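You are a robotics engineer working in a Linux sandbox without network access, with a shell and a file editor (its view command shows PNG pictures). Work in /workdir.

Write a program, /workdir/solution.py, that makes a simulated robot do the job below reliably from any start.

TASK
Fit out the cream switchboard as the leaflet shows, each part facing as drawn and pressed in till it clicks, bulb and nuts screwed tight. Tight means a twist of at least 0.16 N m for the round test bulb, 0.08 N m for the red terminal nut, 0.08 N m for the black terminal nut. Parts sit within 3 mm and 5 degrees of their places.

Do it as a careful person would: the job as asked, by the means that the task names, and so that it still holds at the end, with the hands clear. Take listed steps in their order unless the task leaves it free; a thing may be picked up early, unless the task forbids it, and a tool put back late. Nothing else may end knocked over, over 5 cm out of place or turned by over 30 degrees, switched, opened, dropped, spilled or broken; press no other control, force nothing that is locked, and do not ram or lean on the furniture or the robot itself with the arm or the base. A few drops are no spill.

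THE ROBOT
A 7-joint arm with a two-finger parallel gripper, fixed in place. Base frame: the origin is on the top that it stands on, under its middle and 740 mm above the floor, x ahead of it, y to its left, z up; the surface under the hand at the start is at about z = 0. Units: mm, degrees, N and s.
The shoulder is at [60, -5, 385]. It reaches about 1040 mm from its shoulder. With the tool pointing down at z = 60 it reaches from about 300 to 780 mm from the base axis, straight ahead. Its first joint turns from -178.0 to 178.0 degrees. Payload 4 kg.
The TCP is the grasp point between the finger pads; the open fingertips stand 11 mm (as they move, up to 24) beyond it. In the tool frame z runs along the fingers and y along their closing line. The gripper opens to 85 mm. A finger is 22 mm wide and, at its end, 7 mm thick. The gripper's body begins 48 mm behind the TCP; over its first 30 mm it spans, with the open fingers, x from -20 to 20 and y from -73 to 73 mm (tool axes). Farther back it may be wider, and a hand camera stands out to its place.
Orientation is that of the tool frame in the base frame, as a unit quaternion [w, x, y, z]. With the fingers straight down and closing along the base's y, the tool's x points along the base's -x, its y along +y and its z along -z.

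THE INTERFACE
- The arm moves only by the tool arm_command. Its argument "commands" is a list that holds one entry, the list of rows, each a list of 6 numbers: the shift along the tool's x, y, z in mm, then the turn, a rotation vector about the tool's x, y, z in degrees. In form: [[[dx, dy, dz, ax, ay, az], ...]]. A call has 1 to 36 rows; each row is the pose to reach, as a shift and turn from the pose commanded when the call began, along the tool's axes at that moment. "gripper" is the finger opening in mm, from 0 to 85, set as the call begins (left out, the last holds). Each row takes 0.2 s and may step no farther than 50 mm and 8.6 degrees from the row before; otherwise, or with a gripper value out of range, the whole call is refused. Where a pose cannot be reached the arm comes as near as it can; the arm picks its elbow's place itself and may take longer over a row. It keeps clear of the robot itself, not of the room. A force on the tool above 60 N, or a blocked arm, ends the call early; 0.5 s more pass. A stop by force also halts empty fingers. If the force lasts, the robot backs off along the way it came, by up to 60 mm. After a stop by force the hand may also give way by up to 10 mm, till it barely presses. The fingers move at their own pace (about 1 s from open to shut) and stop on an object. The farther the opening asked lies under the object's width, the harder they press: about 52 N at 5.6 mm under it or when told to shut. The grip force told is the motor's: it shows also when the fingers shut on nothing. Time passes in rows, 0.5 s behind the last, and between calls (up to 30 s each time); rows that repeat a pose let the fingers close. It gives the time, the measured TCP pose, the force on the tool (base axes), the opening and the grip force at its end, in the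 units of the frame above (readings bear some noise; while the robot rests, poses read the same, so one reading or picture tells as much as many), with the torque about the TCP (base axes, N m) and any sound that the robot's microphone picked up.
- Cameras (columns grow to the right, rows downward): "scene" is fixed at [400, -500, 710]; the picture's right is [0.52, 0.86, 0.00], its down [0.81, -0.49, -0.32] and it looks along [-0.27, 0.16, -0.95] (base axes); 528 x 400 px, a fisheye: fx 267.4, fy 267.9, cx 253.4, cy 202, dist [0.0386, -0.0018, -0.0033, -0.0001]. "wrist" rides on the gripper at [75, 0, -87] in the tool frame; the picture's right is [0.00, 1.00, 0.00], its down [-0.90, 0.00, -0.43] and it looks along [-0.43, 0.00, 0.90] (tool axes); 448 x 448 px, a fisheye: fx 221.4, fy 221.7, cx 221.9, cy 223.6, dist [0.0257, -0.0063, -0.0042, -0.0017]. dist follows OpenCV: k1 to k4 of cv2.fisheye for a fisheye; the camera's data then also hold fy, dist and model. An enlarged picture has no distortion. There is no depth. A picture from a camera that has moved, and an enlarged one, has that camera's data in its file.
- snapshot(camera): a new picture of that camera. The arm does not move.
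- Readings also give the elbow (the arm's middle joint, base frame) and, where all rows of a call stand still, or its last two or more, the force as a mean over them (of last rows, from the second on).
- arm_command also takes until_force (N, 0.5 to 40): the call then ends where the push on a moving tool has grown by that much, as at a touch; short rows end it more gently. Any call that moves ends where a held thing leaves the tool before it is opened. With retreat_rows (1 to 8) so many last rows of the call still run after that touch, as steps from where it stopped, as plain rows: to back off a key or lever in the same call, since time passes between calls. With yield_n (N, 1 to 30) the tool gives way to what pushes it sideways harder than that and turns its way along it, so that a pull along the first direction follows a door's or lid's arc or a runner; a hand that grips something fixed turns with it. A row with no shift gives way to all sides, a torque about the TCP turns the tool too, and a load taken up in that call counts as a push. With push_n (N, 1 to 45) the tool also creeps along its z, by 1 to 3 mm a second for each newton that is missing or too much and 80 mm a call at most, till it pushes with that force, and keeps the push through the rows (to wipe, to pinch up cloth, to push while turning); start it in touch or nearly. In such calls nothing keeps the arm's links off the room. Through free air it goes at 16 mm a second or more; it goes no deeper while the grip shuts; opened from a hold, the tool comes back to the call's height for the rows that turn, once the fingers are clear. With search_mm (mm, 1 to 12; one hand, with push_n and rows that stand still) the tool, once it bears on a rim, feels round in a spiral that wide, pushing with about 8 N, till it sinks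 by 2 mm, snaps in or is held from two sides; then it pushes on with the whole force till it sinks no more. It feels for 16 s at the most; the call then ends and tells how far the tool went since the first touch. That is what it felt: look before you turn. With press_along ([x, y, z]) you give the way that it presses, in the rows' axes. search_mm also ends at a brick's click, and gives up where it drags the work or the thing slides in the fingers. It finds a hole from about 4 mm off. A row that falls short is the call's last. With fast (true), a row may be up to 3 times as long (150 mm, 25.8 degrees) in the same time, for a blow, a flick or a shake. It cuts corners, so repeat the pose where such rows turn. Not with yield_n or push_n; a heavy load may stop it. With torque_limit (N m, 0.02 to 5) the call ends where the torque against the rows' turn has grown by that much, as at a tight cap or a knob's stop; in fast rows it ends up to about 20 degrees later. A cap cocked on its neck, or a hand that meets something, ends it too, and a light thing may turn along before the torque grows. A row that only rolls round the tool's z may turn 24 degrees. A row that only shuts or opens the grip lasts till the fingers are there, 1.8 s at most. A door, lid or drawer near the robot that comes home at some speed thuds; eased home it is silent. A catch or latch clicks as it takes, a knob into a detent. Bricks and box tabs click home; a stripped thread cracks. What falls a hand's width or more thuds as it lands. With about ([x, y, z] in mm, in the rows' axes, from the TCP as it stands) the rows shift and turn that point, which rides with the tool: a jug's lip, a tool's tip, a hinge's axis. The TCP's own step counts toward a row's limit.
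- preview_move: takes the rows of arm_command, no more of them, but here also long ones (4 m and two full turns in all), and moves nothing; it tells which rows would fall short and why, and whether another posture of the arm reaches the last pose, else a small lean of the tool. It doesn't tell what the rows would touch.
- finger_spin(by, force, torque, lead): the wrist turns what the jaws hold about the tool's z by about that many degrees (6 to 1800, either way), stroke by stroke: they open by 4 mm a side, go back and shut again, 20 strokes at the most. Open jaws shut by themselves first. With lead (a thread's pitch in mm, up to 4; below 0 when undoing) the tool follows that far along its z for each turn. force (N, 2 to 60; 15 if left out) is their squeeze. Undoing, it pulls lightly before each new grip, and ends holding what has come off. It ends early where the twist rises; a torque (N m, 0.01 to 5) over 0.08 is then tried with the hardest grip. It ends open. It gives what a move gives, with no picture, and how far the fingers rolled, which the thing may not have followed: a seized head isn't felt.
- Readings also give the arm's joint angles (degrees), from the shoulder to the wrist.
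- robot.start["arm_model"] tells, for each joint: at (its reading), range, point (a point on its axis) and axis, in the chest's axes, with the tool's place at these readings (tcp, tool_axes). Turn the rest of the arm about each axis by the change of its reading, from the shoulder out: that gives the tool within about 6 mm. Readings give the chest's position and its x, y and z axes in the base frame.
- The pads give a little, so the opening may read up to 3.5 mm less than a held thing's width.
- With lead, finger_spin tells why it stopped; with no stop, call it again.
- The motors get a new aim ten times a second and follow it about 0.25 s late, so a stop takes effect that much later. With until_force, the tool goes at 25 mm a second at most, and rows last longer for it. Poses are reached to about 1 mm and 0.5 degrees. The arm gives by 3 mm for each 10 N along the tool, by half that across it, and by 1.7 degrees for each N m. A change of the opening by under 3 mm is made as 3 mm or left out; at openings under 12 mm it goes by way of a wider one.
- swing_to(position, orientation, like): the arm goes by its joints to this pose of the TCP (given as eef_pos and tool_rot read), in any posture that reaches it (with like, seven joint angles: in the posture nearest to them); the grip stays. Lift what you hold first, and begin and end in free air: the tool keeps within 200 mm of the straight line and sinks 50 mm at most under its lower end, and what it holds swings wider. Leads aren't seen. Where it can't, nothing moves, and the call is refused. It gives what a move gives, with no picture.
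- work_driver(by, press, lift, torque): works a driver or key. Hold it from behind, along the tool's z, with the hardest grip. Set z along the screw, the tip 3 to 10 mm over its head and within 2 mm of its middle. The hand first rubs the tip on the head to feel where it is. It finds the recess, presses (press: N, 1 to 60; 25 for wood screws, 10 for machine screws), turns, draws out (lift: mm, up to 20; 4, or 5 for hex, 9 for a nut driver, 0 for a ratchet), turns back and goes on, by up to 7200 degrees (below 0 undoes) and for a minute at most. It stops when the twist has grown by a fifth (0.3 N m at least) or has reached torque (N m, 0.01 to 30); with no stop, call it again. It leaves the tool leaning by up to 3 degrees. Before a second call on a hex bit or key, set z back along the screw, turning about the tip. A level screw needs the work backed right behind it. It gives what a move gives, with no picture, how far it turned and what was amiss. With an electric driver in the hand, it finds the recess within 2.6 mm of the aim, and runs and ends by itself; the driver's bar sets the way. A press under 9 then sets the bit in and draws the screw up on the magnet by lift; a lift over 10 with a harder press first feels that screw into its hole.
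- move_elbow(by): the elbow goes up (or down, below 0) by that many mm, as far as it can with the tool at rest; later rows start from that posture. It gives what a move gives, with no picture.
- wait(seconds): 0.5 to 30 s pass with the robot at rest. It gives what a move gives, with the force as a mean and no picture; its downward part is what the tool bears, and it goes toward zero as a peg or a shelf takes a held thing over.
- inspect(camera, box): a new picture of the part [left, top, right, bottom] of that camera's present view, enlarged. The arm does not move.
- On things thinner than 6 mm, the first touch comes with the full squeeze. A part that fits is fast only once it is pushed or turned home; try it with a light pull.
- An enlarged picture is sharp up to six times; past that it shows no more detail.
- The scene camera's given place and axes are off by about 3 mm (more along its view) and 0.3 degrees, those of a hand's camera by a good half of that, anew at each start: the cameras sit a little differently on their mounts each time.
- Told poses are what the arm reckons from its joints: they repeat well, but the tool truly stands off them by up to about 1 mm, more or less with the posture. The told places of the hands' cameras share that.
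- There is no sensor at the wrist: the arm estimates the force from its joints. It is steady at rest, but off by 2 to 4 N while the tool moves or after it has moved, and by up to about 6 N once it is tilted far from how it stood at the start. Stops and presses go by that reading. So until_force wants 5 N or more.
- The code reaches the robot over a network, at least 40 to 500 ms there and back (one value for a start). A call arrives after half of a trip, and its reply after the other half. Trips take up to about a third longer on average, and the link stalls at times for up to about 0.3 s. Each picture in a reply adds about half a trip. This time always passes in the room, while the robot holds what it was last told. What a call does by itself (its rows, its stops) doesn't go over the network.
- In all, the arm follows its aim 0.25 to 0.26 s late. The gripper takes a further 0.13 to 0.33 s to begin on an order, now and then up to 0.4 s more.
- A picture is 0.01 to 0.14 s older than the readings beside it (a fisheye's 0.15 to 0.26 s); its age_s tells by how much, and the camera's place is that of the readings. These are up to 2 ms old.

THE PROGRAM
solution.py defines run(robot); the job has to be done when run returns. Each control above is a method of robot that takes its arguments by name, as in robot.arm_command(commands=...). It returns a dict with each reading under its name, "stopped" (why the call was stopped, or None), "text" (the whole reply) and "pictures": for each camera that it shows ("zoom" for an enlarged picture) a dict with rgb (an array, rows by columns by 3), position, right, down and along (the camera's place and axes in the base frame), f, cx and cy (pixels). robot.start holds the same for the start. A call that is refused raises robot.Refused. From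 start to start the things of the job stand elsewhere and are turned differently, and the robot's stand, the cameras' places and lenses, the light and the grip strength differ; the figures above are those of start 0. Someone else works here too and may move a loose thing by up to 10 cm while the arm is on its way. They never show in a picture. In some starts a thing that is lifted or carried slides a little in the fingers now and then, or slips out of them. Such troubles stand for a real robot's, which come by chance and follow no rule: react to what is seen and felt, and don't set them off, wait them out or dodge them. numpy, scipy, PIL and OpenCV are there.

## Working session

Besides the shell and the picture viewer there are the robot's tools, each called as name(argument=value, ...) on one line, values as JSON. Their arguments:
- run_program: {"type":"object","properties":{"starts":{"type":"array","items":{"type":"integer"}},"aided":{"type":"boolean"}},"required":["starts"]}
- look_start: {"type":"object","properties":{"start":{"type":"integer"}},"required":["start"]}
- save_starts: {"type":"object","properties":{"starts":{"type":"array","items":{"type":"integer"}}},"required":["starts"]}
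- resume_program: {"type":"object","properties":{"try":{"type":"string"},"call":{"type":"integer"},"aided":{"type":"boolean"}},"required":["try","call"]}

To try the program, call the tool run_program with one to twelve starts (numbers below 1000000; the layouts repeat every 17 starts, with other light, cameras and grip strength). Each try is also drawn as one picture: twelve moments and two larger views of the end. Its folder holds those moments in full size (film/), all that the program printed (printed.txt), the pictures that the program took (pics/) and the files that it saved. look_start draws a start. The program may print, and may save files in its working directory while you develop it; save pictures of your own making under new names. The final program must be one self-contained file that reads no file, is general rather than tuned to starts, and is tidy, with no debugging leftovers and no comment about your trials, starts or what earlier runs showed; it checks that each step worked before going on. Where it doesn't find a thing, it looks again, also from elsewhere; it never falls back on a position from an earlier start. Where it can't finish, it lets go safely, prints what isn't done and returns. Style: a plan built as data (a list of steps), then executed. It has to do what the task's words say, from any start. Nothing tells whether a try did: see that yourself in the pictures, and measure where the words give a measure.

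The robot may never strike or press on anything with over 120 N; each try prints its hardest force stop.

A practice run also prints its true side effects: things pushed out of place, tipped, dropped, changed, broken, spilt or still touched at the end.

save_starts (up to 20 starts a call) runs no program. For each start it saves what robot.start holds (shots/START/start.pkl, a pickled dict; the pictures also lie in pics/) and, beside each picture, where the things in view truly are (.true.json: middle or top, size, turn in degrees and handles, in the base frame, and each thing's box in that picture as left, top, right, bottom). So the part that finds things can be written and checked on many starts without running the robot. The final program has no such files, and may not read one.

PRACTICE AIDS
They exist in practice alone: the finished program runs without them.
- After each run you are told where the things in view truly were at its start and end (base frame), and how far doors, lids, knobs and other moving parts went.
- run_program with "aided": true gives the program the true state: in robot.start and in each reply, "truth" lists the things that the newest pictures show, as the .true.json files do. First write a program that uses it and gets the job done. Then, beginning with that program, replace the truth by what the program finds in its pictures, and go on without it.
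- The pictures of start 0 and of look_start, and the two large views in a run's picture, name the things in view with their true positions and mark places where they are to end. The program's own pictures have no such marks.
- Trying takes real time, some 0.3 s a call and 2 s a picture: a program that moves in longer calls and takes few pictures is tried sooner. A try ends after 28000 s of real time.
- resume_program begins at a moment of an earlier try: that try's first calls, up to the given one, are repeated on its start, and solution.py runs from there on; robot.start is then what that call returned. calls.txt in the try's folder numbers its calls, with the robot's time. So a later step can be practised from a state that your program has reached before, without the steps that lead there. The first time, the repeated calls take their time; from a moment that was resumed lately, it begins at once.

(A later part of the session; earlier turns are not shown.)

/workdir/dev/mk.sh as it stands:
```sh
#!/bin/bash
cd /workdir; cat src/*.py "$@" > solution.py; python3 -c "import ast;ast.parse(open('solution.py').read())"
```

```bash
cd /workdir && cat src/a_geom.py src/b_models.py
```

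```text
"""Fit out the cream switchboard as its leaflet shows.

The parts are known as sets of convex solids.  They are found and measured by fitting these models to enlarged
pictures of the hand camera; grasps and arm paths are planned against what was seen.  Units: mm, degrees, N, s.
Board frame and part frames: x to the right and y to the far side as on the leaflet, z up, origin in the seating face.
"""
import functools
import itertools
from dataclasses import dataclass, replace

import cv2
import numpy as np
from scipy.spatial import ConvexHull
from scipy.spatial.transform import Rotation

# ---------------------------------------------------------------------------------------------------------------------
# Poses, solids and cameras
# ---------------------------------------------------------------------------------------------------------------------

X, Y, Z = np.eye(3)


def unit(v):
    return v / np.maximum(np.linalg.norm(v, axis=-1, keepdims=True), 1e-12)


def shift(x=0.0, y=0.0, z=0.0):
    pose = np.eye(4)
    pose[:3, 3] = x, y, z
    return pose


def turn(axis, degrees=1.0):
    pose = np.eye(4)
    pose[:3, :3] = Rotation.from_rotvec(np.asarray(axis, float) * degrees, degrees=True).as_matrix()
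    return pose


def frame(x, y, z, origin):
    pose = np.eye(4)
    pose[:3] = np.column_stack([x, y, z, origin])
    return pose


def inverse(pose):
    back = np.swapaxes(pose, -1, -2).copy()
    back[..., 3, :3] = 0
    back[..., :3, 3] = -np.einsum("...ji,...j->...i", pose[..., :3, :3], pose[..., :3, 3])
    return back


def apply(pose, points):
    """The points under one pose or under a stack of poses."""
    points = np.asarray(points, float)
    origin = pose[..., :3, 3]
    return points @ np.swapaxes(pose[..., :3, :3], -1, -2) + (origin[..., None, :] if points.ndim > 1 else origin)


def rotvec(pose):
    return Rotation.from_matrix(pose[:3, :3]).as_rotvec(degrees=True)


def heading(pose):
    return np.degrees(np.arctan2(pose[1, 0], pose[0, 0]))


def angle(a, b):
    return np.degrees(np.arccos(np.clip(unit(a) @ unit(b), -1, 1)))


def moved(pose, twist, pivot):
    """The pose shifted by twist[:3] and turned by twist[3:] about the pivot."""
    return shift(*(pivot + twist[:3])) @ turn(twist[3:]) @ shift(*-pivot) @ pose


class Solid:
    """The convex hull of some points, grown by a bevel radius."""

    def __init__(self, paint, points, bevel=0.0):
        self.paint, self.points, self.bevel = paint, np.asarray(points, float), bevel
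        planes = ConvexHull(self.points).equations
        self.planes = planes[np.unique(planes.round(4), axis=0, return_index=True)[1]] - [0, 0, 0, bevel]
        self.low, self.high = self.points.min(0) - bevel, self.points.max(0) + bevel

    def placed(self, pose):
        return Solid(self.paint, apply(pose, self.points), self.bevel)

    def entry(self, eye, rays):
        """For each ray from the eye: the multiple of it at which it enters (inf if never)."""
        entry = np.full(len(rays), np.inf)
        middle = (self.low + self.high) / 2 - eye
        near = middle @ middle - (unit(rays) @ middle) ** 2 < np.sum((self.high - self.low) ** 2) / 4
        slope = rays[near] @ self.planes[:, :3].T
        reach = -(self.planes[:, :3] @ eye + self.planes[:, 3]) / np.where(np.abs(slope) < 1e-12, 1e-12, slope)
        enter = np.where(slope < 0, reach, 0).max(1)
        leave = np.where(slope >= 0, reach, np.inf).min(1)
        entry[near] = np.where(enter < leave, enter, np.inf)
        return entry


def block(paint, width, length, z0, z1, bevel=0.0, at=(0, 0)):
    half = np.array([width, length, z1 - z0]) / 2 - bevel
    corners = np.array(list(itertools.product((-1, 1), repeat=3))) * half
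    return Solid(paint, corners + [*at, (z0 + z1) / 2], bevel)


def lathe(paint, profile, at=(0, 0), sides=24):
    """A round solid from (diameter, height) pairs."""
    around = np.linspace(0, 2 * np.pi, sides, endpoint=False)
    grow = 1 / (1 + np.cos(np.pi / sides))
    return Solid(paint, [[at[0] + grow * d * np.cos(a), at[1] + grow * d * np.sin(a), z] for d, z in profile for a in around])


def rod(paint, diameter, z0, z1, at=(0, 0)):
    return lathe(paint, [(diameter, z0), (diameter, z1)], at)


def cast(solids, eye, rays, skipped=-1):
    """For each ray: where it first meets a solid but its skipped one (as a multiple of it), and which (-1 for none)."""
    entries = np.array([solid.entry(eye, rays) for solid in solids] + [np.full(len(rays), np.inf)])
    entries[skipped, np.arange(len(rays))] = np.inf
    first = entries.min(0)
    return first, np.where(np.isfinite(first), entries.argmin(0), -1)


class View:
    """An enlarged picture: a pinhole camera whose pose has the axes right, down and along."""

    def __init__(self, picture, pose):
        self.pose, self.f, self.centre = pose, picture["f"], np.array([picture["cx"], picture["cy"]])
        self.rgb = np.asarray(picture["rgb"], np.float32)
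        self.smooth = cv2.GaussianBlur(self.rgb, (0, 0), 0.8)
        self.size = np.array(self.rgb.shape[1::-1])

    @property
    def eye(self):
        return self.pose[:3, 3]

    def project(self, points):
        local = (points - self.eye) @ self.pose[:3, :3]
        return self.centre + self.f * local[..., :2] / np.maximum(local[..., 2:], 1e-3)

    def rays(self, pixels):
        flat = (pixels - self.centre) / self.f
        return np.concatenate([flat, np.ones_like(flat[..., :1])], -1) @ self.pose[:3, :3].T

    def shows(self, pixels, margin=2):
        return np.all((pixels >= margin) & (pixels <= self.size - 1 - margin), -1)

    def scale(self, point):
        """Pixels per mm at the point."""
        return self.f / max((point - self.eye) @ self.pose[:3, 2], 1.0)


def sample(image, pixels):
    """Bilinear values of the image at an array of (column, row) pairs."""
    flat = pixels.reshape(-1, 2).astype(np.float32)
    padded = np.zeros((-(-max(len(flat), 1) // 1024) * 1024, 2), np.float32)
    padded[:len(flat)] = flat
    values = cv2.remap(image, padded.reshape(-1, 1024, 2), None, cv2.INTER_LINEAR, borderMode=cv2.BORDER_REPLICATE)
    return values.reshape((-1,) + image.shape[2:])[:len(flat)].reshape(pixels.shape[:-1] + image.shape[2:])


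# ---------------------------------------------------------------------------------------------------------------------
# The things of the job
# ---------------------------------------------------------------------------------------------------------------------

def peg(paint, width, length, depth=14.0):
    """The chamfered body under a part's plate."""
    levels = ((0, 0), (0, 2 - depth), (1.3, -depth))
    return Solid(paint, [[sx * (width / 2 - inset), sy * (length / 2 - inset), z]
                         for inset, z in levels for sx in (-1, 1) for sy in (-1, 1)])


def screws(z, places):
    return [lathe("steel", [(4.4, z), (2.5, z + 0.6)], at, 12) for at in places]


def cap(diameter, middle, top, lowest=0.0):
    """The profile of an ellipsoid from the latitude `lowest` up."""
    latitudes = np.radians(np.linspace(lowest, 84, 8))
    return list(zip(diameter * np.cos(latitudes), middle + (top - middle) * np.sin(latitudes)))


def rocker(paint, width, length, mark, mark_width):
    tilted = shift(z=15.6) @ turn(X, 7)
    return [block(paint, width, length, -7, 0, 1.2).placed(tilted),
            block(mark, mark_width, 6, 0, 0.1, at=(0, 8.4)).placed(tilted)]


def module(paint, width):
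    """Plate, body and screws of a part of the front row."""
    return [block(paint, width, 54, 0, 11, 2), peg("grey", width - 6, 44), *screws(11, [(0, -21.8), (0, 21.8)])]


def socket(paint):
    holes = [rod("hole", d, 16, 16.05, at) for d, at in zip((7.8, 5.8, 5.8), PINS)]
    return [block(paint, 50, 50, 0, 16), peg("grey", 42, 42), *holes, *screws(16, [(-19, 12), (19, 12)])]


def terminal(paint):
    return [block(paint, 20, 20, 0, 10, 2), peg("grey", 14, 14), rod("brass", 5.4, 10, 22)]


def nut(paint):
    return [lathe(paint, [(18.3, 3.9), (18.3, 18.3)], sides=12).placed(turn(Z, 15)), rod(paint, 16.5, 18.3, 19.6),
            rod("brass", 14.8, 0, 3.9), rod("hole", 5, -0.05, 0)]


@dataclass
class Grip:
    """Two opposite faces for the pads: `axes` has the closing line as y; `patch` samples the faces, as (x, z)."""
    axes: np.ndarray
    width: float
    patch: np.ndarray


def lattice(low, high, pitch):
    lines = [np.linspace(a, b, int(np.ceil((b - a) / pitch)) + 1) for a, b in zip(low, high)]
    return np.stack(np.meshgrid(*lines, indexing="ij"), -1).reshape(-1, len(lines))


def flat_grips(plate):
    width, length, height = plate.high - plate.low
    inset = plate.bevel
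    return [Grip(turn(Z, spin), across, lattice((inset - along / 2, inset), (along / 2 - inset, height - inset), 1.0))
            for spin, across, along in ((0, length, width), (90, width, length))]


def round_grips(diameter, z0, z1, spins=(0,)):
    return [Grip(turn(Z, spin), diameter, lattice((-1, z0), (1, z1), 1.0)) for spin in spins]


@dataclass(eq=False)
class Kind:
    """A sort of thing.

    It looks the same after a turn by 360 / `folds` degrees and meets the mouth of its seat `entry` mm above home.
    Fingertips `press_gap` apart bear on firm places of its top.  One with a `pitch` screws on, up to `torque`.
    """
    name: str
    solids: list
    folds: int = 1
    grips: list = None
    entry: float = 14.0
    press_gap: float = 0.0
    pitch: float = 0.0
    torque: float = 0.0
    lean: float = 0.0
    rests: list = None

    def __post_init__(self):
        self.grips = self.grips or flat_grips(self.solids[0])
        self.spins = np.array([turn(Z, 360 * k / self.folds) for k in range(self.folds)])
        self.corners = np.concatenate([(solid.points + solid.bevel * way) for solid in self.solids
                                       for way in (np.vstack([np.eye(3), -np.eye(3)]) if solid.bevel else [0])])
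        self.middle = (self.corners.min(0) + self.corners.max(0)) / 2
        self.radius = np.linalg.norm(self.corners - self.middle, axis=1).max()
        ups = []
        for way in [Z, -Z] + [apply(turn(np.cross(side, Z), self.lean), side) for side in (X, -X, Y, -Y)]:
            if all(np.abs(apply(self.spins, way) - up).max(1).min() > 0.01 for up in ups):
                ups.append(way)
        self.rests = self.rests or [self.resting(up) for up in ups]

    def resting(self, up):
        """Its pose on a level top, with the direction `up` upward and its middle over the origin."""
        side = unit(np.cross(up, Z)) if abs(up[2]) < 0.999 else X
        rest = inverse(frame(side, np.cross(up, side), up, self.middle))
        return shift(z=-apply(rest, self.corners)[:, 2].min()) @ rest


PINS = ((0, 12.5), (-9.5, -9.5), (9.5, -9.5))
ROUND = 12

REGULATOR = Kind("fan regulator", [block("silver", 50, 50, 0, 12, 2), peg("grey", 42, 42), rod("steel", 6, 12, 23),
                                   block("blue", 26, 5, 12, 12.1, at=(0, -20))], press_gap=24)
BLACK_SOCKET = Kind("black socket", socket("black"), press_gap=30)
WHITE_SOCKET = Kind("white socket", socket("white"), press_gap=30)
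HOLDER = Kind("bulb holder", [block("brown", 50, 50, 0, 9, 2), peg("grey", 42, 42), rod("hole", 29, 29.5, 29.55),
                              lathe("brown", [(38, 9), (38, 28.5), (36, 29.5)]),
                              *screws(9, itertools.product((-19, 19), repeat=2))], 4, press_gap=25)
BLACK_TERMINAL = Kind("black terminal", terminal("black"), 4, press_gap=9)
RED_TERMINAL = Kind("red terminal", terminal("red"), 4, press_gap=9)
PIANO = Kind("piano switch", module("white", 23) + rocker("white", 14.6, 28.3, "red", 11), press_gap=35)
PILOT = Kind("pilot lamp", module("black", 23) + [lathe("orange", [(14, 11)] + cap(14, 12.5, 19))], 2, press_gap=24)
FUSE_BASE = Kind("fuse base", [block("white", 30, 58, 0, 14), peg("white", 24, 44), block("shade", 15.2, 37.2, 14, 14.05),
                               *screws(14, [(0, -24.4), (0, 24.4)])], 2, press_gap=38)
MAIN = Kind("main switch", module("black", 36) + rocker("red", 28, 30.5, "white", 24), press_gap=37)
NIGHT_LAMP = Kind("night lamp", [block("white", 40, 44, 0, 18, 4), lathe("green", [(31.5, 18)] + cap(32.3, 22.8, 36)),
                                 block("black", 18, 3.2, 18, 18.5, at=(0, -18.4)),
                                 *[lathe("brass", [(d, 0), (d, -13), (d - 2, -14)], at, 12) for d, at in zip((7, 4.6, 4.6), PINS)]])
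BULB = Kind("test bulb", [lathe("white", [(26.2, 3.6)] + cap(45.2, 30.5, 53.2, -24)), rod("white", 26.2, 0, 3.6),
                          lathe("steel", [(26, 0), (26, -15.4), (17.2, -18.8)])],
            ROUND, round_grips(45, 28.5, 32.5), entry=16.5, pitch=3.6, torque=0.35, lean=12)
BLACK_NUT = Kind("black nut", nut("black"), ROUND, round_grips(18, 5, 17.5), entry=12, pitch=1.0, torque=0.2)
RED_NUT = Kind("red nut", nut("red"), ROUND, round_grips(18, 5, 17.5), entry=12, pitch=1.0, torque=0.2)
KNOB = Kind("regulator knob", [lathe("blue", [(23.6, 0), (24.8, 15.3), (21.7, 17.7)]), rod("hole", 6.5, -0.05, 0),
                               block("white", 1.8, 9, 17.7, 17.8, at=(0, 6))],
            grips=round_grips(23.8, 1, 15.5, range(0, 180, 36)), entry=11)
CARRIER = Kind("fuse carrier", [block("white", 20, 46, 0, 17, 3), peg("brass", 14, 36, 10), block("blue", 10, 22, 17, 17.1)],
               2, entry=10, press_gap=16)


@dataclass(eq=False)
class Step:
    """One part of the leaflet: where its seat is on the board, and the size of its cut-out if it goes into one."""
    kind: Kind
    x: float
    y: float
    z: float = 0.0
    cutout: tuple = None


# The leaflet's pictures 2, 3 and 4 in turn.  The tall bulb of picture 4 comes last, so that the hand can turn the nuts.
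PLAN = [
    [Step(REGULATOR, 122, 40, cutout=(43.2, 43.2)),
     Step(BLACK_SOCKET, 58, 40, cutout=(43.2, 43.2)),
     Step(WHITE_SOCKET, -6, 40, cutout=(43.2, 43.2)),
     Step(HOLDER, -72, 40, cutout=(43.2, 43.2)),
     Step(BLACK_TERMINAL, -135, 16, cutout=(15.2, 15.2)),
     Step(RED_TERMINAL, -135, 66, cutout=(15.2, 15.2))],
    [Step(PIANO, 127, -54, cutout=(18.2, 45.2)),
     Step(PIANO, 89, -54, cutout=(18.2, 45.2)),
     Step(PIANO, 51, -54, cutout=(18.2, 45.2)),
     Step(PIANO, 13, -54, cutout=(18.2, 45.2)),
     Step(PILOT, -27, -54, cutout=(18.2, 45.2)),
     Step(FUSE_BASE, -71, -54, cutout=(25.2, 45.2)),
     Step(MAIN, -122, -54, cutout=(31.2, 45.2))],
    [Step(KNOB, 122, 40, 12),
     Step(CARRIER, -71, -54, 14),
     Step(NIGHT_LAMP, -6, 40, 16),
     Step(BLACK_NUT, -135, 16, 10),
     Step(RED_NUT, -135, 66, 10)],
    [Step(BULB, -72, 40, 31.8)],
]
STEPS = [step for stage in PLAN for step in stage]
KINDS = list(dict.fromkeys(step.kind for step in STEPS))

BOARD_TOP = 45.0
RACK_TOP = 22.5
BULB_POCKET = shift(-75, 0, RACK_TOP + 4.7)
BOARD = Kind("switchboard", [block("cream", 320, 190, 0, BOARD_TOP), block("steel", 366, 22, 0, 5),
                             *[block("hole", *step.cutout, BOARD_TOP, BOARD_TOP + 0.05, at=(step.x, step.y))
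                               for step in STEPS if step.cutout]], rests=[np.eye(4)])
RACK = Kind("rack", [block("wood", 220, 55, 0, RACK_TOP), rod("hole", 27.5, RACK_TOP, RACK_TOP + 0.05, (-75, 0)),
                     *[block("hole", width, length, RACK_TOP, RACK_TOP + 0.05, at=(x, 0))
                       for x, width, length in ((-20, 15.2, 15.2), (25, 15.2, 15.2), (80, 27.2, 28))]], rests=[np.eye(4)])
LEAFLET = Kind("leaflet", [block("white", 420, 302, -2, 0, at=(0, 151)).placed(turn(X, 60.3))], rests=[np.eye(4)])
LEAFLET_STAND = [Solid("stand", [[x, y, z] for x in (-212, 212) for y, z in ((-8, 0), (-8, 10), (146, 268), (158, 268), (200, 0))])]
ROBOT = [block("robot", 206, 350, 0, 101, at=(18, 45)), rod("robot", 218, 0, 73), rod("robot", 104, 0, 430, (60, 0)),
         rod("robot", 90, 0, 125, (-52, 170)), rod("robot", 46, 0, 900, (-52, 170))]
TABLE = [block("table", 4000, 4000, -100, 0)]
WALLS = [block("wall", 4000, 400, -100, 2000, at=(0, 660)), *[block("wall", 400, 4000, -100, 2000, at=(x, 0)) for x in (-940, 1000)]]


@dataclass(eq=False)
class Thing:
    """Solids at a pose; `doubt` is by how much it may stand out beyond them, `merit` how surely it was recognised."""
    solids: list
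    pose: np.ndarray
    doubt: float = 0.0
    kind: Kind = None
    merit: float = 0.0

    @property
    def middle(self):
        return np.mean(self.bounds(), 0)

    @property
    def corners(self):
        return apply(self.pose, self.kind.corners)

    def bulk(self):
        return [solid for solid in self.solids if (solid.high - solid.low).min() > 1]

    def bounds(self):
        low, high = np.min([s.low for s in self.solids], 0), np.max([s.high for s in self.solids], 0)
        middle, half = apply(self.pose, (low + high) / 2), np.abs(self.pose[:3, :3]) @ (high - low) / 2 + self.doubt
        return middle - half, middle + half


def finger_tip(gap):
    """How far the fingertips stand beyond the TCP."""
    return np.sqrt(57.5 ** 2 - (gap / 2 - 5.7) ** 2) - 33


def prism(half_width, outline):
    return Solid("hand", [[x, y, z] for x in (-half_width, half_width) for y, z in outline])


def finger_solids(gap):
    """Pad, claw, inner link and outer links of both fingers, in the tool frame."""
    y, z = gap / 2, finger_tip(gap)
    knee = apply(turn(Z, 0.54 * (85 - gap) - 6.8), 31.7 * X)[:2] + (30.6, -83.5)
    finger = [prism(11, [(y, z), (y + 7, z), (y + 7, z - 38), (y, z - 38)]),
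              prism(7.5, [(y + 7, z - 6), (y + 11.5, z - 6), (y + 13.8, z - 12), (y + 14.5, z - 42), (y + 7, z - 42)]),
              prism(14.5, [(y + 1, z - 38), (y + 13, z - 38), (y + 30, z - 45), (y + 31, z - 55), (y + 1, z - 50)]),
              prism(19, [(y + 1, z - 59), (y + 13, z - 55), (20, -82), (7, -80)]),
              prism(14.5, [(y + 20, z - 50), (y + 31, z - 48), knee + (7, 1), knee + (2, -7), (30, -90)])]
    return finger + [solid.placed(turn(Z, 180)) for solid in finger]


PALM = [prism(12, [(-21, -47), (21, -47), (-42, -82), (42, -82), (-42, -101), (42, -101)]),
        rod("hand", 78, -215, -100), rod("hand", 100, -355, -215), block("hand", 28, 40, -121, -83, at=(-44, 0))]
CAMERA_MOUNT = [block("hand", 27, 27, -26, 1).placed(shift(75, 0, -87) @ turn(Y, -25.5)),
                block("hand", 40, 12, -127, -103, at=(55, 0)), block("hand", 55, 92, -174, -134, at=(62, 0))]
```

```bash
cd /workdir && cat src/e_arm.py src/f_bench.py
```

```text
# ---------------------------------------------------------------------------------------------------------------------
# The arm and its camera
# ---------------------------------------------------------------------------------------------------------------------

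class Setback(Exception):
    """A step did not go as planned; the job looks again at the given spots and tries anew."""

    def __init__(self, message, *spots):
        super().__init__(message)
        self.spots = list(spots)


class Impasse(Setback):
    """A setback that trying anew is not likely to mend."""


def tool_pose(reading):
    pose = shift(*reading["eef_pos"])
    pose[:3, :3] = Rotation.from_quat(np.roll(reading["tool_rot"], -1)).as_matrix()
    return pose


def camera_pose(picture):
    pose = frame(picture["right"], picture["down"], picture["along"], picture["position"])
    pose[:3, :3] = Rotation.from_matrix(pose[:3, :3]).as_matrix()
    return pose


class Arm:
    def __init__(self, robot):
        self.robot, self.sounds = robot, []
        self.note(robot.start)
        self.lens = robot.start["pictures"].get("wrist") or robot.snapshot(camera="wrist")["pictures"]["wrist"]
        self.mount = inverse(self.pose) @ camera_pose(self.lens)
        self.mount_error = np.eye(4)

    def note(self, reply):
        self.reply, self.pose = reply, tool_pose(reply)
        self.joints, self.gap = np.array(reply["joint angles"], float), reply["finger_gap"]
        self.force = np.array(reply.get("mean force", reply["wrist_force"]), float)
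        if reply.get("heard"):
            self.sounds.append(str(reply["heard"]))
        return reply["stopped"]

    def call(self, control, **arguments):
        try:
            return getattr(self.robot, control)(**arguments)
        except self.robot.Refused as refusal:
            raise Setback(f"{control} was refused ({refusal})") from None

    def send(self, rows, **options):
        return self.note(self.call("arm_command", commands=[np.asarray(rows, float).tolist()], **options))

    def stay(self, rows=1, **options):
        return self.send(np.zeros((rows, 6)), **options)

    def rest(self):
        self.note(self.call("wait", seconds=0.5))

    def grip(self, opening):
        self.stay(gripper=float(np.clip(opening, 0, 85)))

    def glide(self, target, step=25.0, **options):
        """Moves the tool straight to the target; tells why it stopped short, if it did."""
        change = inverse(self.pose) @ target
        twist = np.concatenate([change[:3, 3], rotvec(change)])
        count = int(np.clip(np.ceil(max(np.linalg.norm(twist[:3]) / step, np.linalg.norm(twist[3:]) / 5)), 1, 35))
        return self.send(np.minimum(np.arange(1, count + 2) / count, 1)[:, None] * twist, **options)

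    def miss(self, target):
        change = inverse(self.pose) @ target
        return max(np.linalg.norm(change[:3, 3]), np.linalg.norm(rotvec(change)))

    def reach(self, target, within=2.0, **options):
        """Glides to the target, and again while it is off by more than `within` mm or degrees."""
        for _ in range(5):
            if self.glide(target, **options) and self.miss(target) > 2:
                raise Setback(f"the arm was stopped ({self.reply['stopped']})")
            if self.miss(target) < within:
                return
        if self.miss(target) > 2:
            raise Setback("the arm fell short")

    def feel(self, target, force=8.0):
        """Moves slowly toward the target till it is there or a touch has stopped it twice; gives the way that is left."""
        left = np.inf
        for _ in range(6):
            stopped = self.glide(target, 4.0, until_force=force)
            before, left = left, np.linalg.norm(target[:3, 3] - self.pose[:3, 3])
            if left < 1.2 or before - left < 1.0 or (not stopped and left < 2.0):
                break
        return left

    def swing(self, joints):
        """Swings to a posture in hops that are short enough to follow the straight way of the joints."""
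        start = self.joints
        hops = int(np.ceil(max(np.abs((joints - start) / [50, 40, 50, 50, 65, 65, 200]).max(), 0.1)))
        for goal in np.linspace(start, joints, hops + 1)[1:]:
            self.hop(goal)

    def hop(self, joints):
        tool = forward(joints)[2]
        quaternion = np.roll(Rotation.from_matrix(tool[:3, :3]).as_quat(), 1)
        try:
            reply = self.call("swing_to", position=tool[:3, 3].tolist(), orientation=quaternion.tolist(), like=joints.tolist())
        except Setback:
            if np.abs(joints - self.joints).max() < 10:
                raise
            self.hop((self.joints + joints) / 2)
            return self.hop(joints)
        if self.note(reply):
            raise Setback(f"a swing was stopped ({reply['stopped']})")

    def look(self, points):
        """An enlarged picture of the hand camera that takes in these points; None if they are out of its view."""
        local = apply(inverse(self.pose @ self.mount), points)
        off_axis = np.arctan2(np.linalg.norm(local[:, :2], axis=1), local[:, 2])
        bent = off_axis * np.polyval([*self.lens["dist"][::-1], 1], off_axis ** 2)
        pixels = unit(local[:, :2]) * bent[:, None] * (self.lens["f"], self.lens["fy"]) + (self.lens["cx"], self.lens["cy"])
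        box = np.clip(np.concatenate([pixels.min(0), pixels.max(0)]), 30, 417).round().astype(int)
        if off_axis.min() > 1 or min(box[2:] - box[:2]) < 16:
            return None
        picture = self.call("inspect", camera="wrist", box=box.tolist())["pictures"]["zoom"]
        return View(picture, camera_pose(picture) @ self.mount_error)


# ---------------------------------------------------------------------------------------------------------------------
# Knowing the work place
# ---------------------------------------------------------------------------------------------------------------------

STATIONS = [(x, y) for x, ys in ((360, (-160, 200)), (-20, (200, -160)), (-400, (200, -160))) for y in ys]
SURVEY_HEIGHT = 560.0
SURVEY_HALF = 220.0
SPOT_PITCH = 10.0


def square(plane, half):
    return apply(plane, np.insert(lattice((-half, -half), (half, half), half), 2, 0, axis=1))


def around(thing, margin=10):
    """Points that frame a thing in a picture."""
    return thing.middle + (thing.corners - thing.middle) * (1 + margin / thing.kind.radius)


def table_cells(spot, half):
    cells = lattice(spot[:2] - half, spot[:2] + half, SPOT_PITCH / 2)
    return set(map(tuple, np.round(cells / SPOT_PITCH).astype(int).tolist()))


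def disc(diameter):
    return cv2.getStructuringElement(cv2.MORPH_ELLIPSE, (diameter, diameter))


class Bench:
    """What stands where, the looks that find it out, and the arm's ways between it all."""

    def __init__(self, arm):
        self.arm = arm
        self.room = [Thing(TABLE, np.eye(4)), Thing(ROBOT, np.eye(4))]
        self.board = self.rack = None
        self.fitted, self.loose, self.clutter = {}, [], []
        self.held = None
        self.bare = set()

    def known(self, but=None):
        things = (*self.room, self.board, self.rack, *self.fitted.values(), *self.loose)
        return [thing for thing in things if thing and thing is not but]

    def obstacles(self, but=None):
        return self.known(but) + self.clutter

    def in_hand(self):
        return replace(self.held, pose=self.arm.pose @ self.held.pose)

    def floor_under(self, part):
        """The height of the table, the rack or the board, whichever is under the part."""
        for support, top in ((self.rack, RACK_TOP), (self.board, BOARD_TOP)):
            if np.all(np.abs(apply(inverse(support.pose), part.middle)[:2]) < support.solids[0].high[:2]):
                return top
        return 0.0

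    def travel(self, joints):
        """Swings to a posture by a free way; if there is none from here, from higher up."""
        for _ in range(3):
            route = plan_route(self.arm.joints, joints, load_balls(self.arm.gap, self.held), self.obstacles())
            if route is not None:
                for posture in route:
                    self.arm.swing(posture)
                return
            self.arm.feel(shift(z=40) @ self.arm.pose)
        raise Setback("there is no free way for the arm")

    def sight(self, points, but=None):
        """A view of the points, and the things other than `but` that may show in it."""
        view = self.arm.look(points)
        if view is None:
            raise Setback("the camera cannot see the place")
        others = self.known(but) + [Thing(finger_solids(self.arm.gap) + PALM, self.arm.pose)]
        return view, others + ([self.in_hand()] if self.held and but is not self.held else [])

    def look_down(self, spot, height, spins=(0, 90, 180, 270)):
        """Brings the hand camera to this height, as nearly over the spot as is easy, and aims it there."""
        way = spot[:2] - SHOULDER[:2]
        bearing = np.degrees(np.arctan2(way[1], way[0]))
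        tools, costs = [], []
        for swerve, radius, spin in itertools.product(range(-45, 46, 15), range(240, 601, 60), spins):
            eye = SHOULDER * (1, 1, 0) + apply(turn(Z, bearing + swerve), radius * X) + height * Z
            along = unit(spot - eye)
            across = unit(np.cross(along, apply(turn(Z, bearing + swerve + spin), X)))
            tools.append(frame(np.cross(across, along), across, along, eye) @ turn(Y, 5) @ shift(*-self.arm.mount[:3, 3]))
            costs.append((angle(along, -Z) / 14) ** 2)
        effort, joints = ease(np.array(tools), 0)
        options = [Stand(tools[k], None, joints[k, side], effort[k, side] + costs[k]) for k, side in np.argwhere(np.isfinite(effort))]
        stand = roomiest(options, self.arm.joints, 85, [replace(thing, doubt=thing.doubt + 25) for thing in self.obstacles()], 20)
        if not stand:
            raise Setback("there is no place to look from")
        self.travel(stand.joints)
        self.arm.rest()

    def locate(self, kind, spots, reach, known=None):
        """Finds a large thing near one of the spots, wherever it was known to be."""
        for spot in spots:
            try:
                self.look_down(spot, SURVEY_HEIGHT)
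                view, others = self.sight(square(shift(*spot), reach + 0.6 * kind.radius), known)
                patch = Patch(view, others, shift(*spot), reach + 1.6 * kind.radius + 40, 6.0)
                thing = best_match(patch, search(patch, [kind], reach, 4)).thing
                view, others = self.sight(around(thing, 50), known)
            except Setback:
                continue
            thing = refine(thing, [(view, others)], ON_TOP, reaches=(20, 14, 10, 7, 5, 3))
            patch = Patch(view, others, shift(*thing.middle[:2]), 1.6 * kind.radius + 20, kind.radius / 70)
            match = best_match(patch, [thing, replace(thing, pose=thing.pose @ turn(Z, 180))])
            if min(match.shown, match.edges, match.paint) > 0.45:
                return match.thing
        raise Setback(f"the {kind.name} is not to be seen")

    def calibrate(self):
        """Finds the board's exact pose, and how the camera truly sits on the hand, from views all round the board."""
        spot, sights = self.board.middle, []
        for height, spin in ((SURVEY_HEIGHT, 0), (340, 0), (230, 0), (230, 90), (340, 90), (SURVEY_HEIGHT, 180), (340, 180), (340, 270)):
            try:
                self.look_down(spot, height, [spin])
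                sights.append(self.sight(self.board.corners, self.board))
            except Setback:
                continue
        told = [view.pose for view, _ in sights]
        doubts, twists = np.array([10, 10, 0.3, 0.03, 0.03, 3, 1.5, 1.5, 2, 0.25, 0.25, 0.25]), np.zeros(12)
        start = self.board.pose
        for reach in (6, 4, 2.5, 1.5, 1.5):
            twists += solve([edge_equations(self.board, *sight, reach, spot) for sight in sights], doubts, -twists)
            self.board.pose = moved(start, twists[:6], spot)
            self.arm.mount_error = shift(*twists[6:9]) @ turn(twists[9:])
            for (view, _), pose in zip(sights, told):
                view.pose = pose @ self.arm.mount_error

    def explore(self):
        """Finds the board, the leaflet, the rack and the loose things."""
        self.clutter = [Thing([block("unseen", 4000, 4000, 0, 300)], np.eye(4))]
        self.arm.glide(shift(z=max(420 - self.arm.pose[2, 3], 0)) @ self.arm.pose, gripper=85)
        self.board = self.locate(BOARD, [apply(turn(Z, bearing), 340 * X) for bearing in (10, -30, 50, -70, 90)], 190)
        self.room.append(Thing(WALLS, self.board.pose))
        leaflet = self.locate(LEAFLET, apply(self.board.pose, [[0, 200, 0], [-200, 200, 0], [200, 200, 0]]), 130)
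        self.room.append(Thing(LEAFLET_STAND, leaflet.pose, 6.0))
        self.clutter = [Thing([block("unseen", 4000, 4000, 0, 80)], np.eye(4))]
        self.calibrate()
        self.find_rack()
        self.clutter = []
        self.survey_all()

    def find_rack(self):
        spots = [self.rack.middle * (1, 1, 0)] if self.rack else []
        spots += list(apply(self.board.pose, [[x, y, 0] for y in (100, -130) for x in (-330, 330)]))
        self.rack = self.locate(RACK, spots, 130, self.rack)

    def survey_all(self, offset=(0, 0), until=lambda: False):
        for x, y in STATIONS:
            if not until():
                self.survey(apply(self.board.pose, [x + offset[0], y + offset[1], 0]))

    def survey(self, spot, on_board=False):
        """Looks down on the table round the spot, and notes anew all that lies there."""
        plane = shift(*spot[:2], BOARD_TOP) @ turn(Z, heading(self.board.pose))
        self.arm.grip(85)
        try:
            self.look_down(spot * (1, 1, 0), SURVEY_HEIGHT)
        except Setback:
            return
        eye = (self.arm.pose @ self.arm.mount)[:3, 3]
        floor = shift(z=-BOARD_TOP) @ plane
        plane = shift(*(eye - floor[:3, 3]) * BOARD_TOP / eye[2]) @ floor
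        half = SURVEY_HALF * (1 - BOARD_TOP / eye[2])
        blinds = [*self.room, self.board, Thing(finger_solids(85) + PALM, self.arm.pose)]
        for things in (self.loose, self.clutter):
            things[:] = [thing for thing in things if np.abs(apply(inverse(floor), thing.middle)[:2]).max() > SURVEY_HALF - 35
                         or trace(blinds, eye, (thing.middle - eye)[None])[0][0] < 1 or self.floor_under(thing) == RACK_TOP]
        patches = []
        for x, y in itertools.product((-0.5, 0.5), repeat=2):
            try:
                patches.append(Patch(*self.sight(square(plane @ shift(x * half, y * half), 0.55 * half)), plane, half, 2.0))
            except Setback:
                continue
        if patches:
            self.sort_out(patches, on_board)

    def sort_out(self, patches, on_board):
        """Takes a closer picture of all that stands out in the patches; what is no part is noted as clutter."""
        ground, cell, eye = patches[0].ground, patches[0].cell, patches[0].view.eye
        seen = np.any([patch.open for patch in patches], 0) & (on_board | (ground[..., 2] < 1))
        odds = np.max([np.delete(patch.odds, [CHANNEL["table"]], 0).max(0) for patch in patches], 0)
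        odd = ((cv2.GaussianBlur(np.maximum(odds, 0), (0, 0), 1.5) > 0.45) & seen).astype(np.uint8)
        spots = np.round(ground[..., :2] / SPOT_PITCH).astype(int)
        self.bare |= set(map(tuple, spots[seen & (ground[..., 2] < 1)].tolist()))
        self.bare -= set(map(tuple, spots[odd > 0].tolist()))
        odd[cv2.dilate(cv2.morphologyEx(odd, cv2.MORPH_OPEN, disc(45)), disc(9)) > 0] = 0
        fixtures = [*self.room[1:], self.board, self.rack]
        for _ in range(40):
            thickness = cv2.distanceTransform(np.pad(odd, 1), cv2.DIST_L2, 5)[1:-1, 1:-1] * cell
            peak = np.unravel_index(np.argmax((thickness >= 5) * (thickness + cv2.GaussianBlur(thickness, (0, 0), 2))), odd.shape)
            if thickness[peak] < 5:
                break
            spot = ground[peak] + (eye - ground[peak]) * (1, 1, 0) * 12 / eye[2]
            match = self.identify(spot)
            done = np.linalg.norm(ground - ground[peak], axis=-1) < thickness[peak] + (6 if match else 16)
            if match:
                self.loose.append(replace(match.thing, doubt=2.0))
                covered = np.isfinite(trace([match.thing], eye, patches[0].rays)[0]).reshape(odd.shape)
                done |= cv2.dilate(covered.astype(np.uint8), disc(7)) > 0
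            elif thickness[peak] > 8 and spot[2] < 1 and clearance(balls([spot + 20 * Z], 0), fixtures) >= 30:
                rim = cv2.convexHull(ground[done & (odd > 0)][:, :2].astype(np.float32))[:, 0]
                height = np.clip(4 * thickness[peak], 20, 150)
                self.clutter.append(Thing([Solid("clutter", [[*xy, z] for xy in rim for z in (0, height)])], np.eye(4), 3.0))
            odd[done] = 0

    def identify(self, spot):
        """The part that lies at the spot, if there is one."""
        try:
            view, others = self.sight(square(shift(*spot) @ shift(z=12), 58))
        except Setback:
            return None
        match = recognise(view, others, spot, KINDS)
        twin = any(np.linalg.norm(thing.middle - match.thing.middle) < 18 for thing in self.loose)
        return match if match.good and not twin else None

    def free_spots(self, count):
        """Roomy places of the bare table that are easy to work at, well apart from each other."""
        cells = np.array(sorted(self.bare))
        low = cells.min(0) - 1
        bare = np.zeros(cells.max(0) - low + 2, np.uint8)
        bare[tuple((cells - low).T)] = 1
        margin = cv2.distanceTransform(bare, cv2.DIST_L2, 5)[tuple((cells - low).T)] * SPOT_PITCH
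        spots = np.insert(cells * SPOT_PITCH, 2, 0, axis=1)
        cost = ((np.linalg.norm(spots[:, :2] - SHOULDER[:2], axis=1) - 420) / 130) ** 2 + 3 * (70 / np.minimum(margin, 110)) ** 2
        cost += np.linalg.norm(spots - self.board.pose[:3, 3], axis=1) / 400
        above_table, chosen = self.obstacles()[1:], []
        for k in np.argsort(cost)[:1500]:
            if len(chosen) < count and margin[k] > 35 and all(np.linalg.norm(spots[k] - spot) > 70 for spot in chosen):
                if clearance(balls(spots[k] + [[0, 0, 10], [0, 0, 40]], 0), above_table, 50) >= 50:
                    chosen.append(spots[k])
        return chosen

    def lift_off(self, part):
        """Notes that a loose part no longer lies where it did."""
        self.loose.remove(part)
        if self.floor_under(part) < 1:
            self.bare |= table_cells(part.middle, part.kind.radius + 8)
```

```bash
cd /workdir && cat src/g_job.py
```

```text
# ---------------------------------------------------------------------------------------------------------------------
# The job
# ---------------------------------------------------------------------------------------------------------------------

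SQUEEZE = 8.0
MOST_MOVES = 16
MOST_MENDINGS = 3


def upright(part):
    return angle(part.pose[:3, 2], Z) < 20


class Fitter:
    """Carries out the steps of the plan."""

    def __init__(self, robot):
        self.arm = Arm(robot)
        self.bench = Bench(self.arm)
        self.hold = None
        self.fast = set()

    def seat(self, step):
        return self.bench.board.pose @ shift(step.x, step.y, BOARD_TOP + step.z)

    def fit(self, step):
        """Brings a part of the step's kind home, by as many moves as it takes; tells whether it is."""
        impasses = mendings = 0
        for _ in range(MOST_MOVES):
            try:
                if step not in self.bench.fitted:
                    self.move(step)
                elif self.is_home(step):
                    return True
                elif mendings == MOST_MENDINGS:
                    break
                else:
                    mendings += 1
                    (self.screw_anew if step.kind.pitch else self.press_with_fingertips)(step)
            except Setback as setback:
                print(f"{step.kind.name}: {setback}")
                impasses += isinstance(setback, Impasse)
                self.recover(setback.spots)
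                if impasses > 1:
                    break
        return False

    def move(self, step):
        """One move of a loose part: into the seat if it can be held for that, else to where it can, else of a neighbour."""
        kind, seat = step.kind, self.seat(step)
        parts = self.find(kind)
        for part in filter(upright, parts):
            carry = self.plan(part, seat @ kind.spins, seat[2, 3], UPRIGHT_HOLDS if kind.pitch else SQUARE_HOLDS)
            if carry:
                if self.pick(part, carry):
                    self.insert(step, carry.put)
                return
        if kind is BULB:
            self.bench.find_rack()
        neighbours = [other for other in self.bench.loose if 0 < np.linalg.norm(other.middle - parts[0].middle) < 100]
        for part, slants in [*itertools.product(parts, [SQUARE_HOLDS]), *itertools.product(parts, [SKEW_HOLDS]),
                             *itertools.product(neighbours, [SQUARE_HOLDS])]:
            for goals, floor, support in self.halfway_places(part):
                carry = self.plan(part, goals, floor, slants)
                if carry:
                    if self.pick(part, carry):
                        self.set_down(carry.put, support)
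                    return
        doubtful = [thing for thing in self.bench.clutter if np.linalg.norm(thing.middle - parts[0].middle) < 60]
        if not doubtful:
            raise Impasse("the hand has no room to take it", parts[0].middle)
        self.bench.clutter = [thing for thing in self.bench.clutter if thing not in doubtful]

    def plan(self, part, goals, floor, slants):
        return plan_carry(part.kind, part.pose, goals, (self.bench.floor_under(part), floor), self.bench.obstacles(part), slants)

    def find(self, kind):
        """The loose parts of a kind, surest first; looks for one if none is known."""
        bench = self.bench
        wanted = sum(step.kind is kind for step in STEPS if step not in bench.fitted)

        def parts():
            return sorted((part for part in bench.loose if part.kind is kind), key=lambda part: -part.merit)[:wanted]

        if not parts():
            bench.survey(bench.board.middle, on_board=True)
        for offset in ((0, 0), (150, 130), (-150, -130)):
            bench.survey_all(offset, until=parts)
        if not parts():
            raise Impasse("it is nowhere to be seen")
        return parts()

    def halfway_places(self, part):
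        """Where to take a part that cannot go into its seat as it lies, best first: goals, their floor, their support."""
        bench, kind = self.bench, part.kind
        if kind is BULB:
            yield bench.rack.pose @ BULB_POCKET @ kind.spins, RACK_TOP, bench.rack
        rests = sorted(kind.rests[2:], key=lambda rest: -rest[2, :3] @ part.pose[2, :3])
        spots = bench.free_spots(4)
        for rest in ([] if kind is BULB else kind.rests[:1]) + rests[:3]:
            goals = [shift(*spot) @ turn(Z, yaw) @ rest for spot in spots for yaw in range(0, 360, 30)]
            if goals:
                yield np.array(goals), 0.0, None

    def pick(self, part, carry):
        """Takes the part up; gives False if a close look shows that the move has to be planned anew."""
        arm, bench, hold = self.arm, self.bench, carry.hold
        arm.grip(hold.opening)
        bench.travel(carry.pick.joints)
        arm.reach(shift(z=HOVER) @ carry.pick.tool)
        arm.rest()
        match = confirm(part, *bench.sight(around(part), part), (4, 4, 0.3, 1, 1, 8))
        if not match.good:
            raise self.lost(part, "it is not where it was seen")
        part.pose, part.doubt = match.thing.pose, 1.0
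        source = min(part.pose @ part.kind.spins, key=lambda pose: np.linalg.norm(rotvec(inverse(pose) @ carry.pick.part)))
        change = np.linalg.norm(apply(source, part.kind.corners) - apply(carry.pick.part, part.kind.corners), axis=1).max()
        tool = source @ hold.tool
        if change > 8 or clearance(placed_balls(tool, hand_balls(hold.opening)), bench.obstacles(part)[1:], 5) < 0:
            return False
        arm.reach(shift(z=HOVER - 15) @ tool, 1.0)
        if arm.feel(tool) > 2.5:
            raise self.lost(part, "the hand met something on its way down")
        arm.grip(hold.width - SQUEEZE)
        if abs(arm.gap - hold.width) > 3.5:
            arm.grip(max(hold.opening, arm.gap + 6))
            raise self.lost(part, "the fingers did not shut on it as they should")
        bench.lift_off(part)
        gripped = inverse(arm.pose) @ tool
        bench.held, self.hold = replace(part, pose=shift(y=-gripped[1, 3]) @ gripped @ inverse(hold.tool)), hold
        self.rise()
        self.check_grip()
        return True

    def lost(self, part, message):
        self.bench.loose.remove(part)
        return Setback(message, part.middle)

    def rise(self):
        self.arm.glide(shift(z=HOVER) @ self.arm.pose, 12)

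    def check_grip(self):
        if abs(self.arm.gap - self.hold.width) > 3.5:
            raise Setback("it has slipped in the fingers")

    def measure_held(self):
        """Looks how the held part sits in the fingers."""
        arm, bench = self.arm, self.bench
        arm.rest()
        self.check_grip()
        part = bench.in_hand()
        view, others = bench.sight(around(part), bench.held)
        part, support = measure_in_hand(part, arm.pose, view, others[-1:])
        if support < 0.4:
            raise Setback("it does not sit in the fingers as it should")
        bench.held = replace(part, pose=inverse(arm.pose) @ part.pose)

    def bring(self, stand, support, entry):
        """Brings the held part just over its goal on the support; gives the goal and the tool pose that puts it there."""
        arm, bench = self.arm, self.bench

        def target():
            if bench.held.kind.pitch and support is bench.board:
                lead = bench.held.kind.corners[:, 2].min() * Z
                plumb = goal @ self.hold.tool
                return shift(*apply(goal, lead) - apply(plumb @ bench.held.pose, lead)) @ plumb
            return goal @ inverse(bench.held.pose)

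        bench.travel(stand.joints)
        arm.reach(shift(z=HOVER) @ stand.tool, 1.0)
        self.measure_held()
        goal = self.sight_goal(stand.part, support) if support else stand.part
        arm.reach(shift(z=HOVER - 10) @ target(), 1.0)
        if arm.feel(shift(z=entry + 6) @ target()) > 3:
            raise Setback("something is in the way to its place", goal[:3, 3])
        self.measure_held()
        arm.feel(shift(z=entry + 3) @ target())
        return goal, target()

    def sight_goal(self, goal, support):
        """The goal on the board or the rack, set right by a look at what is round it."""
        bench = self.bench
        near = [part for part in bench.fitted.values() if support is bench.board and 1 < np.linalg.norm((part.pose - goal)[:, 3]) < 110]
        whole = Thing(support.solids + [solid.placed(inverse(support.pose) @ part.pose) for part in near for solid in part.solids],
                      support.pose)
        view, others = bench.sight(square(goal, 75), support)
        others = [thing for thing in others if thing not in near]
        doubts = (1.5, 1.5, 0.7, 0.02, 0.02, 0.1) if support is bench.board else (4, 4, 0.4, 0.02, 0.02, 2)
        seen = refine(whole, [(view, others)], doubts, reaches=(1.7 * doubts[0], 1.5, 1, 0.7))
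        return seen.pose @ inverse(support.pose) @ goal

    def set_down(self, stand, support):
        """Stands the held part on the table or in the rack."""
        goal, target = self.bring(stand, support, 15 if support else 2)
        if self.arm.feel(shift(z=-2.5) @ target, 5) > 7:
            raise Setback("something is in the way where it was to stand", goal[:3, 3])
        self.check_grip()
        self.bench.loose.append(self.let_go(goal, 2.0))

    def let_go(self, pose, doubt):
        """Opens the fingers and lifts the hand off; gives the part, as left at that pose."""
        part, self.bench.held = replace(self.bench.held, pose=pose, doubt=doubt), None
        self.arm.grip(max(self.hold.opening, self.arm.gap))
        self.rise()
        return part

    def insert(self, step, stand):
        """Puts the held part into its seat and makes it fast."""
        arm, bench, kind = self.arm, self.bench, step.kind
        goal, target = self.bring(stand, bench.board, kind.entry)

        def entered():
            return arm.pose[2, 3] - target[2, 3] < kind.entry - 2.5

        arm.sounds.clear()
        arm.feel(shift(z=-2) @ target)
        if not entered():
            arm.stay(4, push_n=10, search_mm=4, press_along=self.downward())
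        if not entered() and arm.feel(shift(z=10) @ arm.pose, 5) < 4:
            raise Setback("it does not enter its seat")
        self.check_grip()
        if kind.pitch:
            self.screw(step, target, kind.torque)
        else:
            self.press(step, (20, 34))
        bench.fitted[step] = self.let_go(self.seat(step) @ turn(Z, heading(inverse(self.seat(step)) @ stand.part)), 0.5)

    def downward(self):
        return (-self.arm.pose[2, :3]).tolist()

    def clicked(self):
        return any("snap" in sound or "click" in sound for sound in self.arm.sounds)

    def press(self, step, forces):
        """Pushes down ever harder till the part clicks."""
        for force in forces:
            if not self.clicked():
                self.arm.stay(12, push_n=force, press_along=self.downward())
        if self.clicked():
            self.fast.add(step)

    def screw(self, step, home, torque):
        """Turns the part till it stands fast against the torque, or the hand has followed the thread below its home."""
        arm = self.arm
        for _ in range(9):
            stopped = arm.note(arm.call("finger_spin", by=720, lead=step.kind.pitch, torque=torque))
            tight = "rose to the torque" in (stopped or "")
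            if tight and arm.reply["fingers rolled"] < 30:
                self.fast.add(step)
            if step in self.fast or (stopped and not tight) or arm.pose[2, 3] < home[2, 3] - 3.5:
                return

    def is_home(self, step):
        """Whether the part has clicked or is tight, and a look shows it down in its seat."""
        arm, bench, part = self.arm, self.bench, self.bench.fitted[step]
        if np.linalg.norm(arm.pose[:3, 3] - part.middle) > 2 * HOVER:
            bench.look_down(part.middle, 300)
        arm.rest()
        home = replace(part, pose=self.sight_goal(part.pose, bench.board))
        height, support = measure_in_seat(home, *bench.sight(around(part), part))
        if support < 0.4:
            del bench.fitted[step]
            self.fast.discard(step)
            raise Setback("it is not in its seat", part.middle)
        if height > 3:
            self.fast.discard(step)
        part.doubt = max(height, 0.5)
        return step in self.fast

    def go_over(self, step, options):
        """Brings the hand over the part in its seat in the best of these holds; gives the tool pose at the part."""
        part = self.bench.fitted[step]
        choices = [replace(stand, cost=stand.cost + hold.cost)
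                   for hold, found in zip(options, stands(options, part.pose @ part.kind.spins)) for stand in found]
        stand = roomiest(choices, self.arm.joints, round(self.arm.gap), self.bench.obstacles(part))
        if not stand:
            raise Setback("the hand has no room at its seat")
        self.bench.travel(stand.joints)
        self.arm.reach(shift(z=HOVER - 15) @ stand.tool, 1.0)
        return stand.tool

    def press_with_fingertips(self, step):
        """Presses a part that has not clicked with the hardest push that a push fit may need."""
        kind, gap = step.kind, step.kind.press_gap
        top = 100 - cast(kind.solids, np.array([0, gap / 2 + 3, 100]), -Z[None])[0][0]
        options = [Hold(shift(z=top) @ turn(Z, spin) @ turn(Y, 180 + lean) @ shift(z=-finger_tip(gap)), gap, 0)
                   for spin in (0, 180) for lean in (0, -6, 6, -12, 12, -18, 18)]
        self.arm.grip(gap)
        tool = self.go_over(step, options)
        self.arm.sounds.clear()
        self.arm.feel(shift(z=-2) @ tool)
        self.press(step, (30, 45, 45))
        self.fast.add(step)
        self.rise()

    def screw_anew(self, step):
        """Takes a new hold of a part on its thread, and asks for less twist in case the pads slipped."""
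        part, kind = self.bench.fitted[step], step.kind
        seat = part.pose[None]
        options = holds(kind, seat, seat, [seat[0, 2, 3]] * 2, UPRIGHT_HOLDS)
        self.arm.grip(options[0].opening)
        tool = self.go_over(step, options)
        if self.arm.feel(shift(z=part.doubt) @ tool) > 2.5:
            raise Setback("the hand met something on its way down")
        self.screw(step, tool, 0.7 * kind.torque)
        self.rise()

    def put_aside(self):
        """Lays what the hand still holds on a free place."""
        arm, bench = self.arm, self.bench
        hold = replace(self.hold, tool=inverse(bench.held.pose))
        for goals, _, _ in self.halfway_places(bench.in_hand()):
            stand = roomiest(stands([hold], goals)[0], arm.joints, hold.opening, bench.obstacles())
            if stand:
                bench.travel(stand.joints)
                arm.reach(shift(z=HOVER) @ stand.tool)
                arm.feel(stand.tool, 5)
                return bench.loose.append(self.let_go(stand.part, 4.0))
        raise Setback("there is no place to put it down")

    def recover(self, spots):
        """After a setback: lifts the hand, puts down what it still holds, and looks where things have got to."""
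        arm, bench = self.arm, self.bench
        for spot in spots:
            bench.bare -= table_cells(spot, 40)
        for _ in range(3):
            try:
                self.rise()
                if bench.held and arm.gap < self.hold.width - SQUEEZE + 1.5:
                    spots.append(bench.in_hand().middle)
                    bench.held = None
                if bench.held:
                    self.put_aside()
                break
            except Setback as setback:
                print(f"Putting a part down: {setback}")
        if bench.held:
            arm.feel(shift(z=-arm.pose[2, 3]) @ arm.pose, 5)
            spots.append(self.let_go(bench.in_hand().pose, 0).middle)
        for spot in spots:
            bench.survey(spot, on_board=True)


def run(robot):
    fitter, done = Fitter(robot), []
    try:
        fitter.bench.explore()
        for stage in PLAN:
            for step in stage + stage:
                beneath = [other for other in STEPS if (other.x, other.y) == (step.x, step.y) and other.z < step.z]
                if step not in done and all(other in done for other in beneath) and fitter.fit(step):
                    done.append(step)
        fitter.rise()
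    except Setback as setback:
        print(f"Stopped: {setback}")
    undone = [step.kind.name for step in STEPS if step not in done]
    print("Not done: " + ", ".join(undone) if undone else "The switchboard is fitted out.")
```

```bash
cd /workdir && dev/mk.sh dev/log.py && wc -l solution.py
```

```text
1882 solution.py
```

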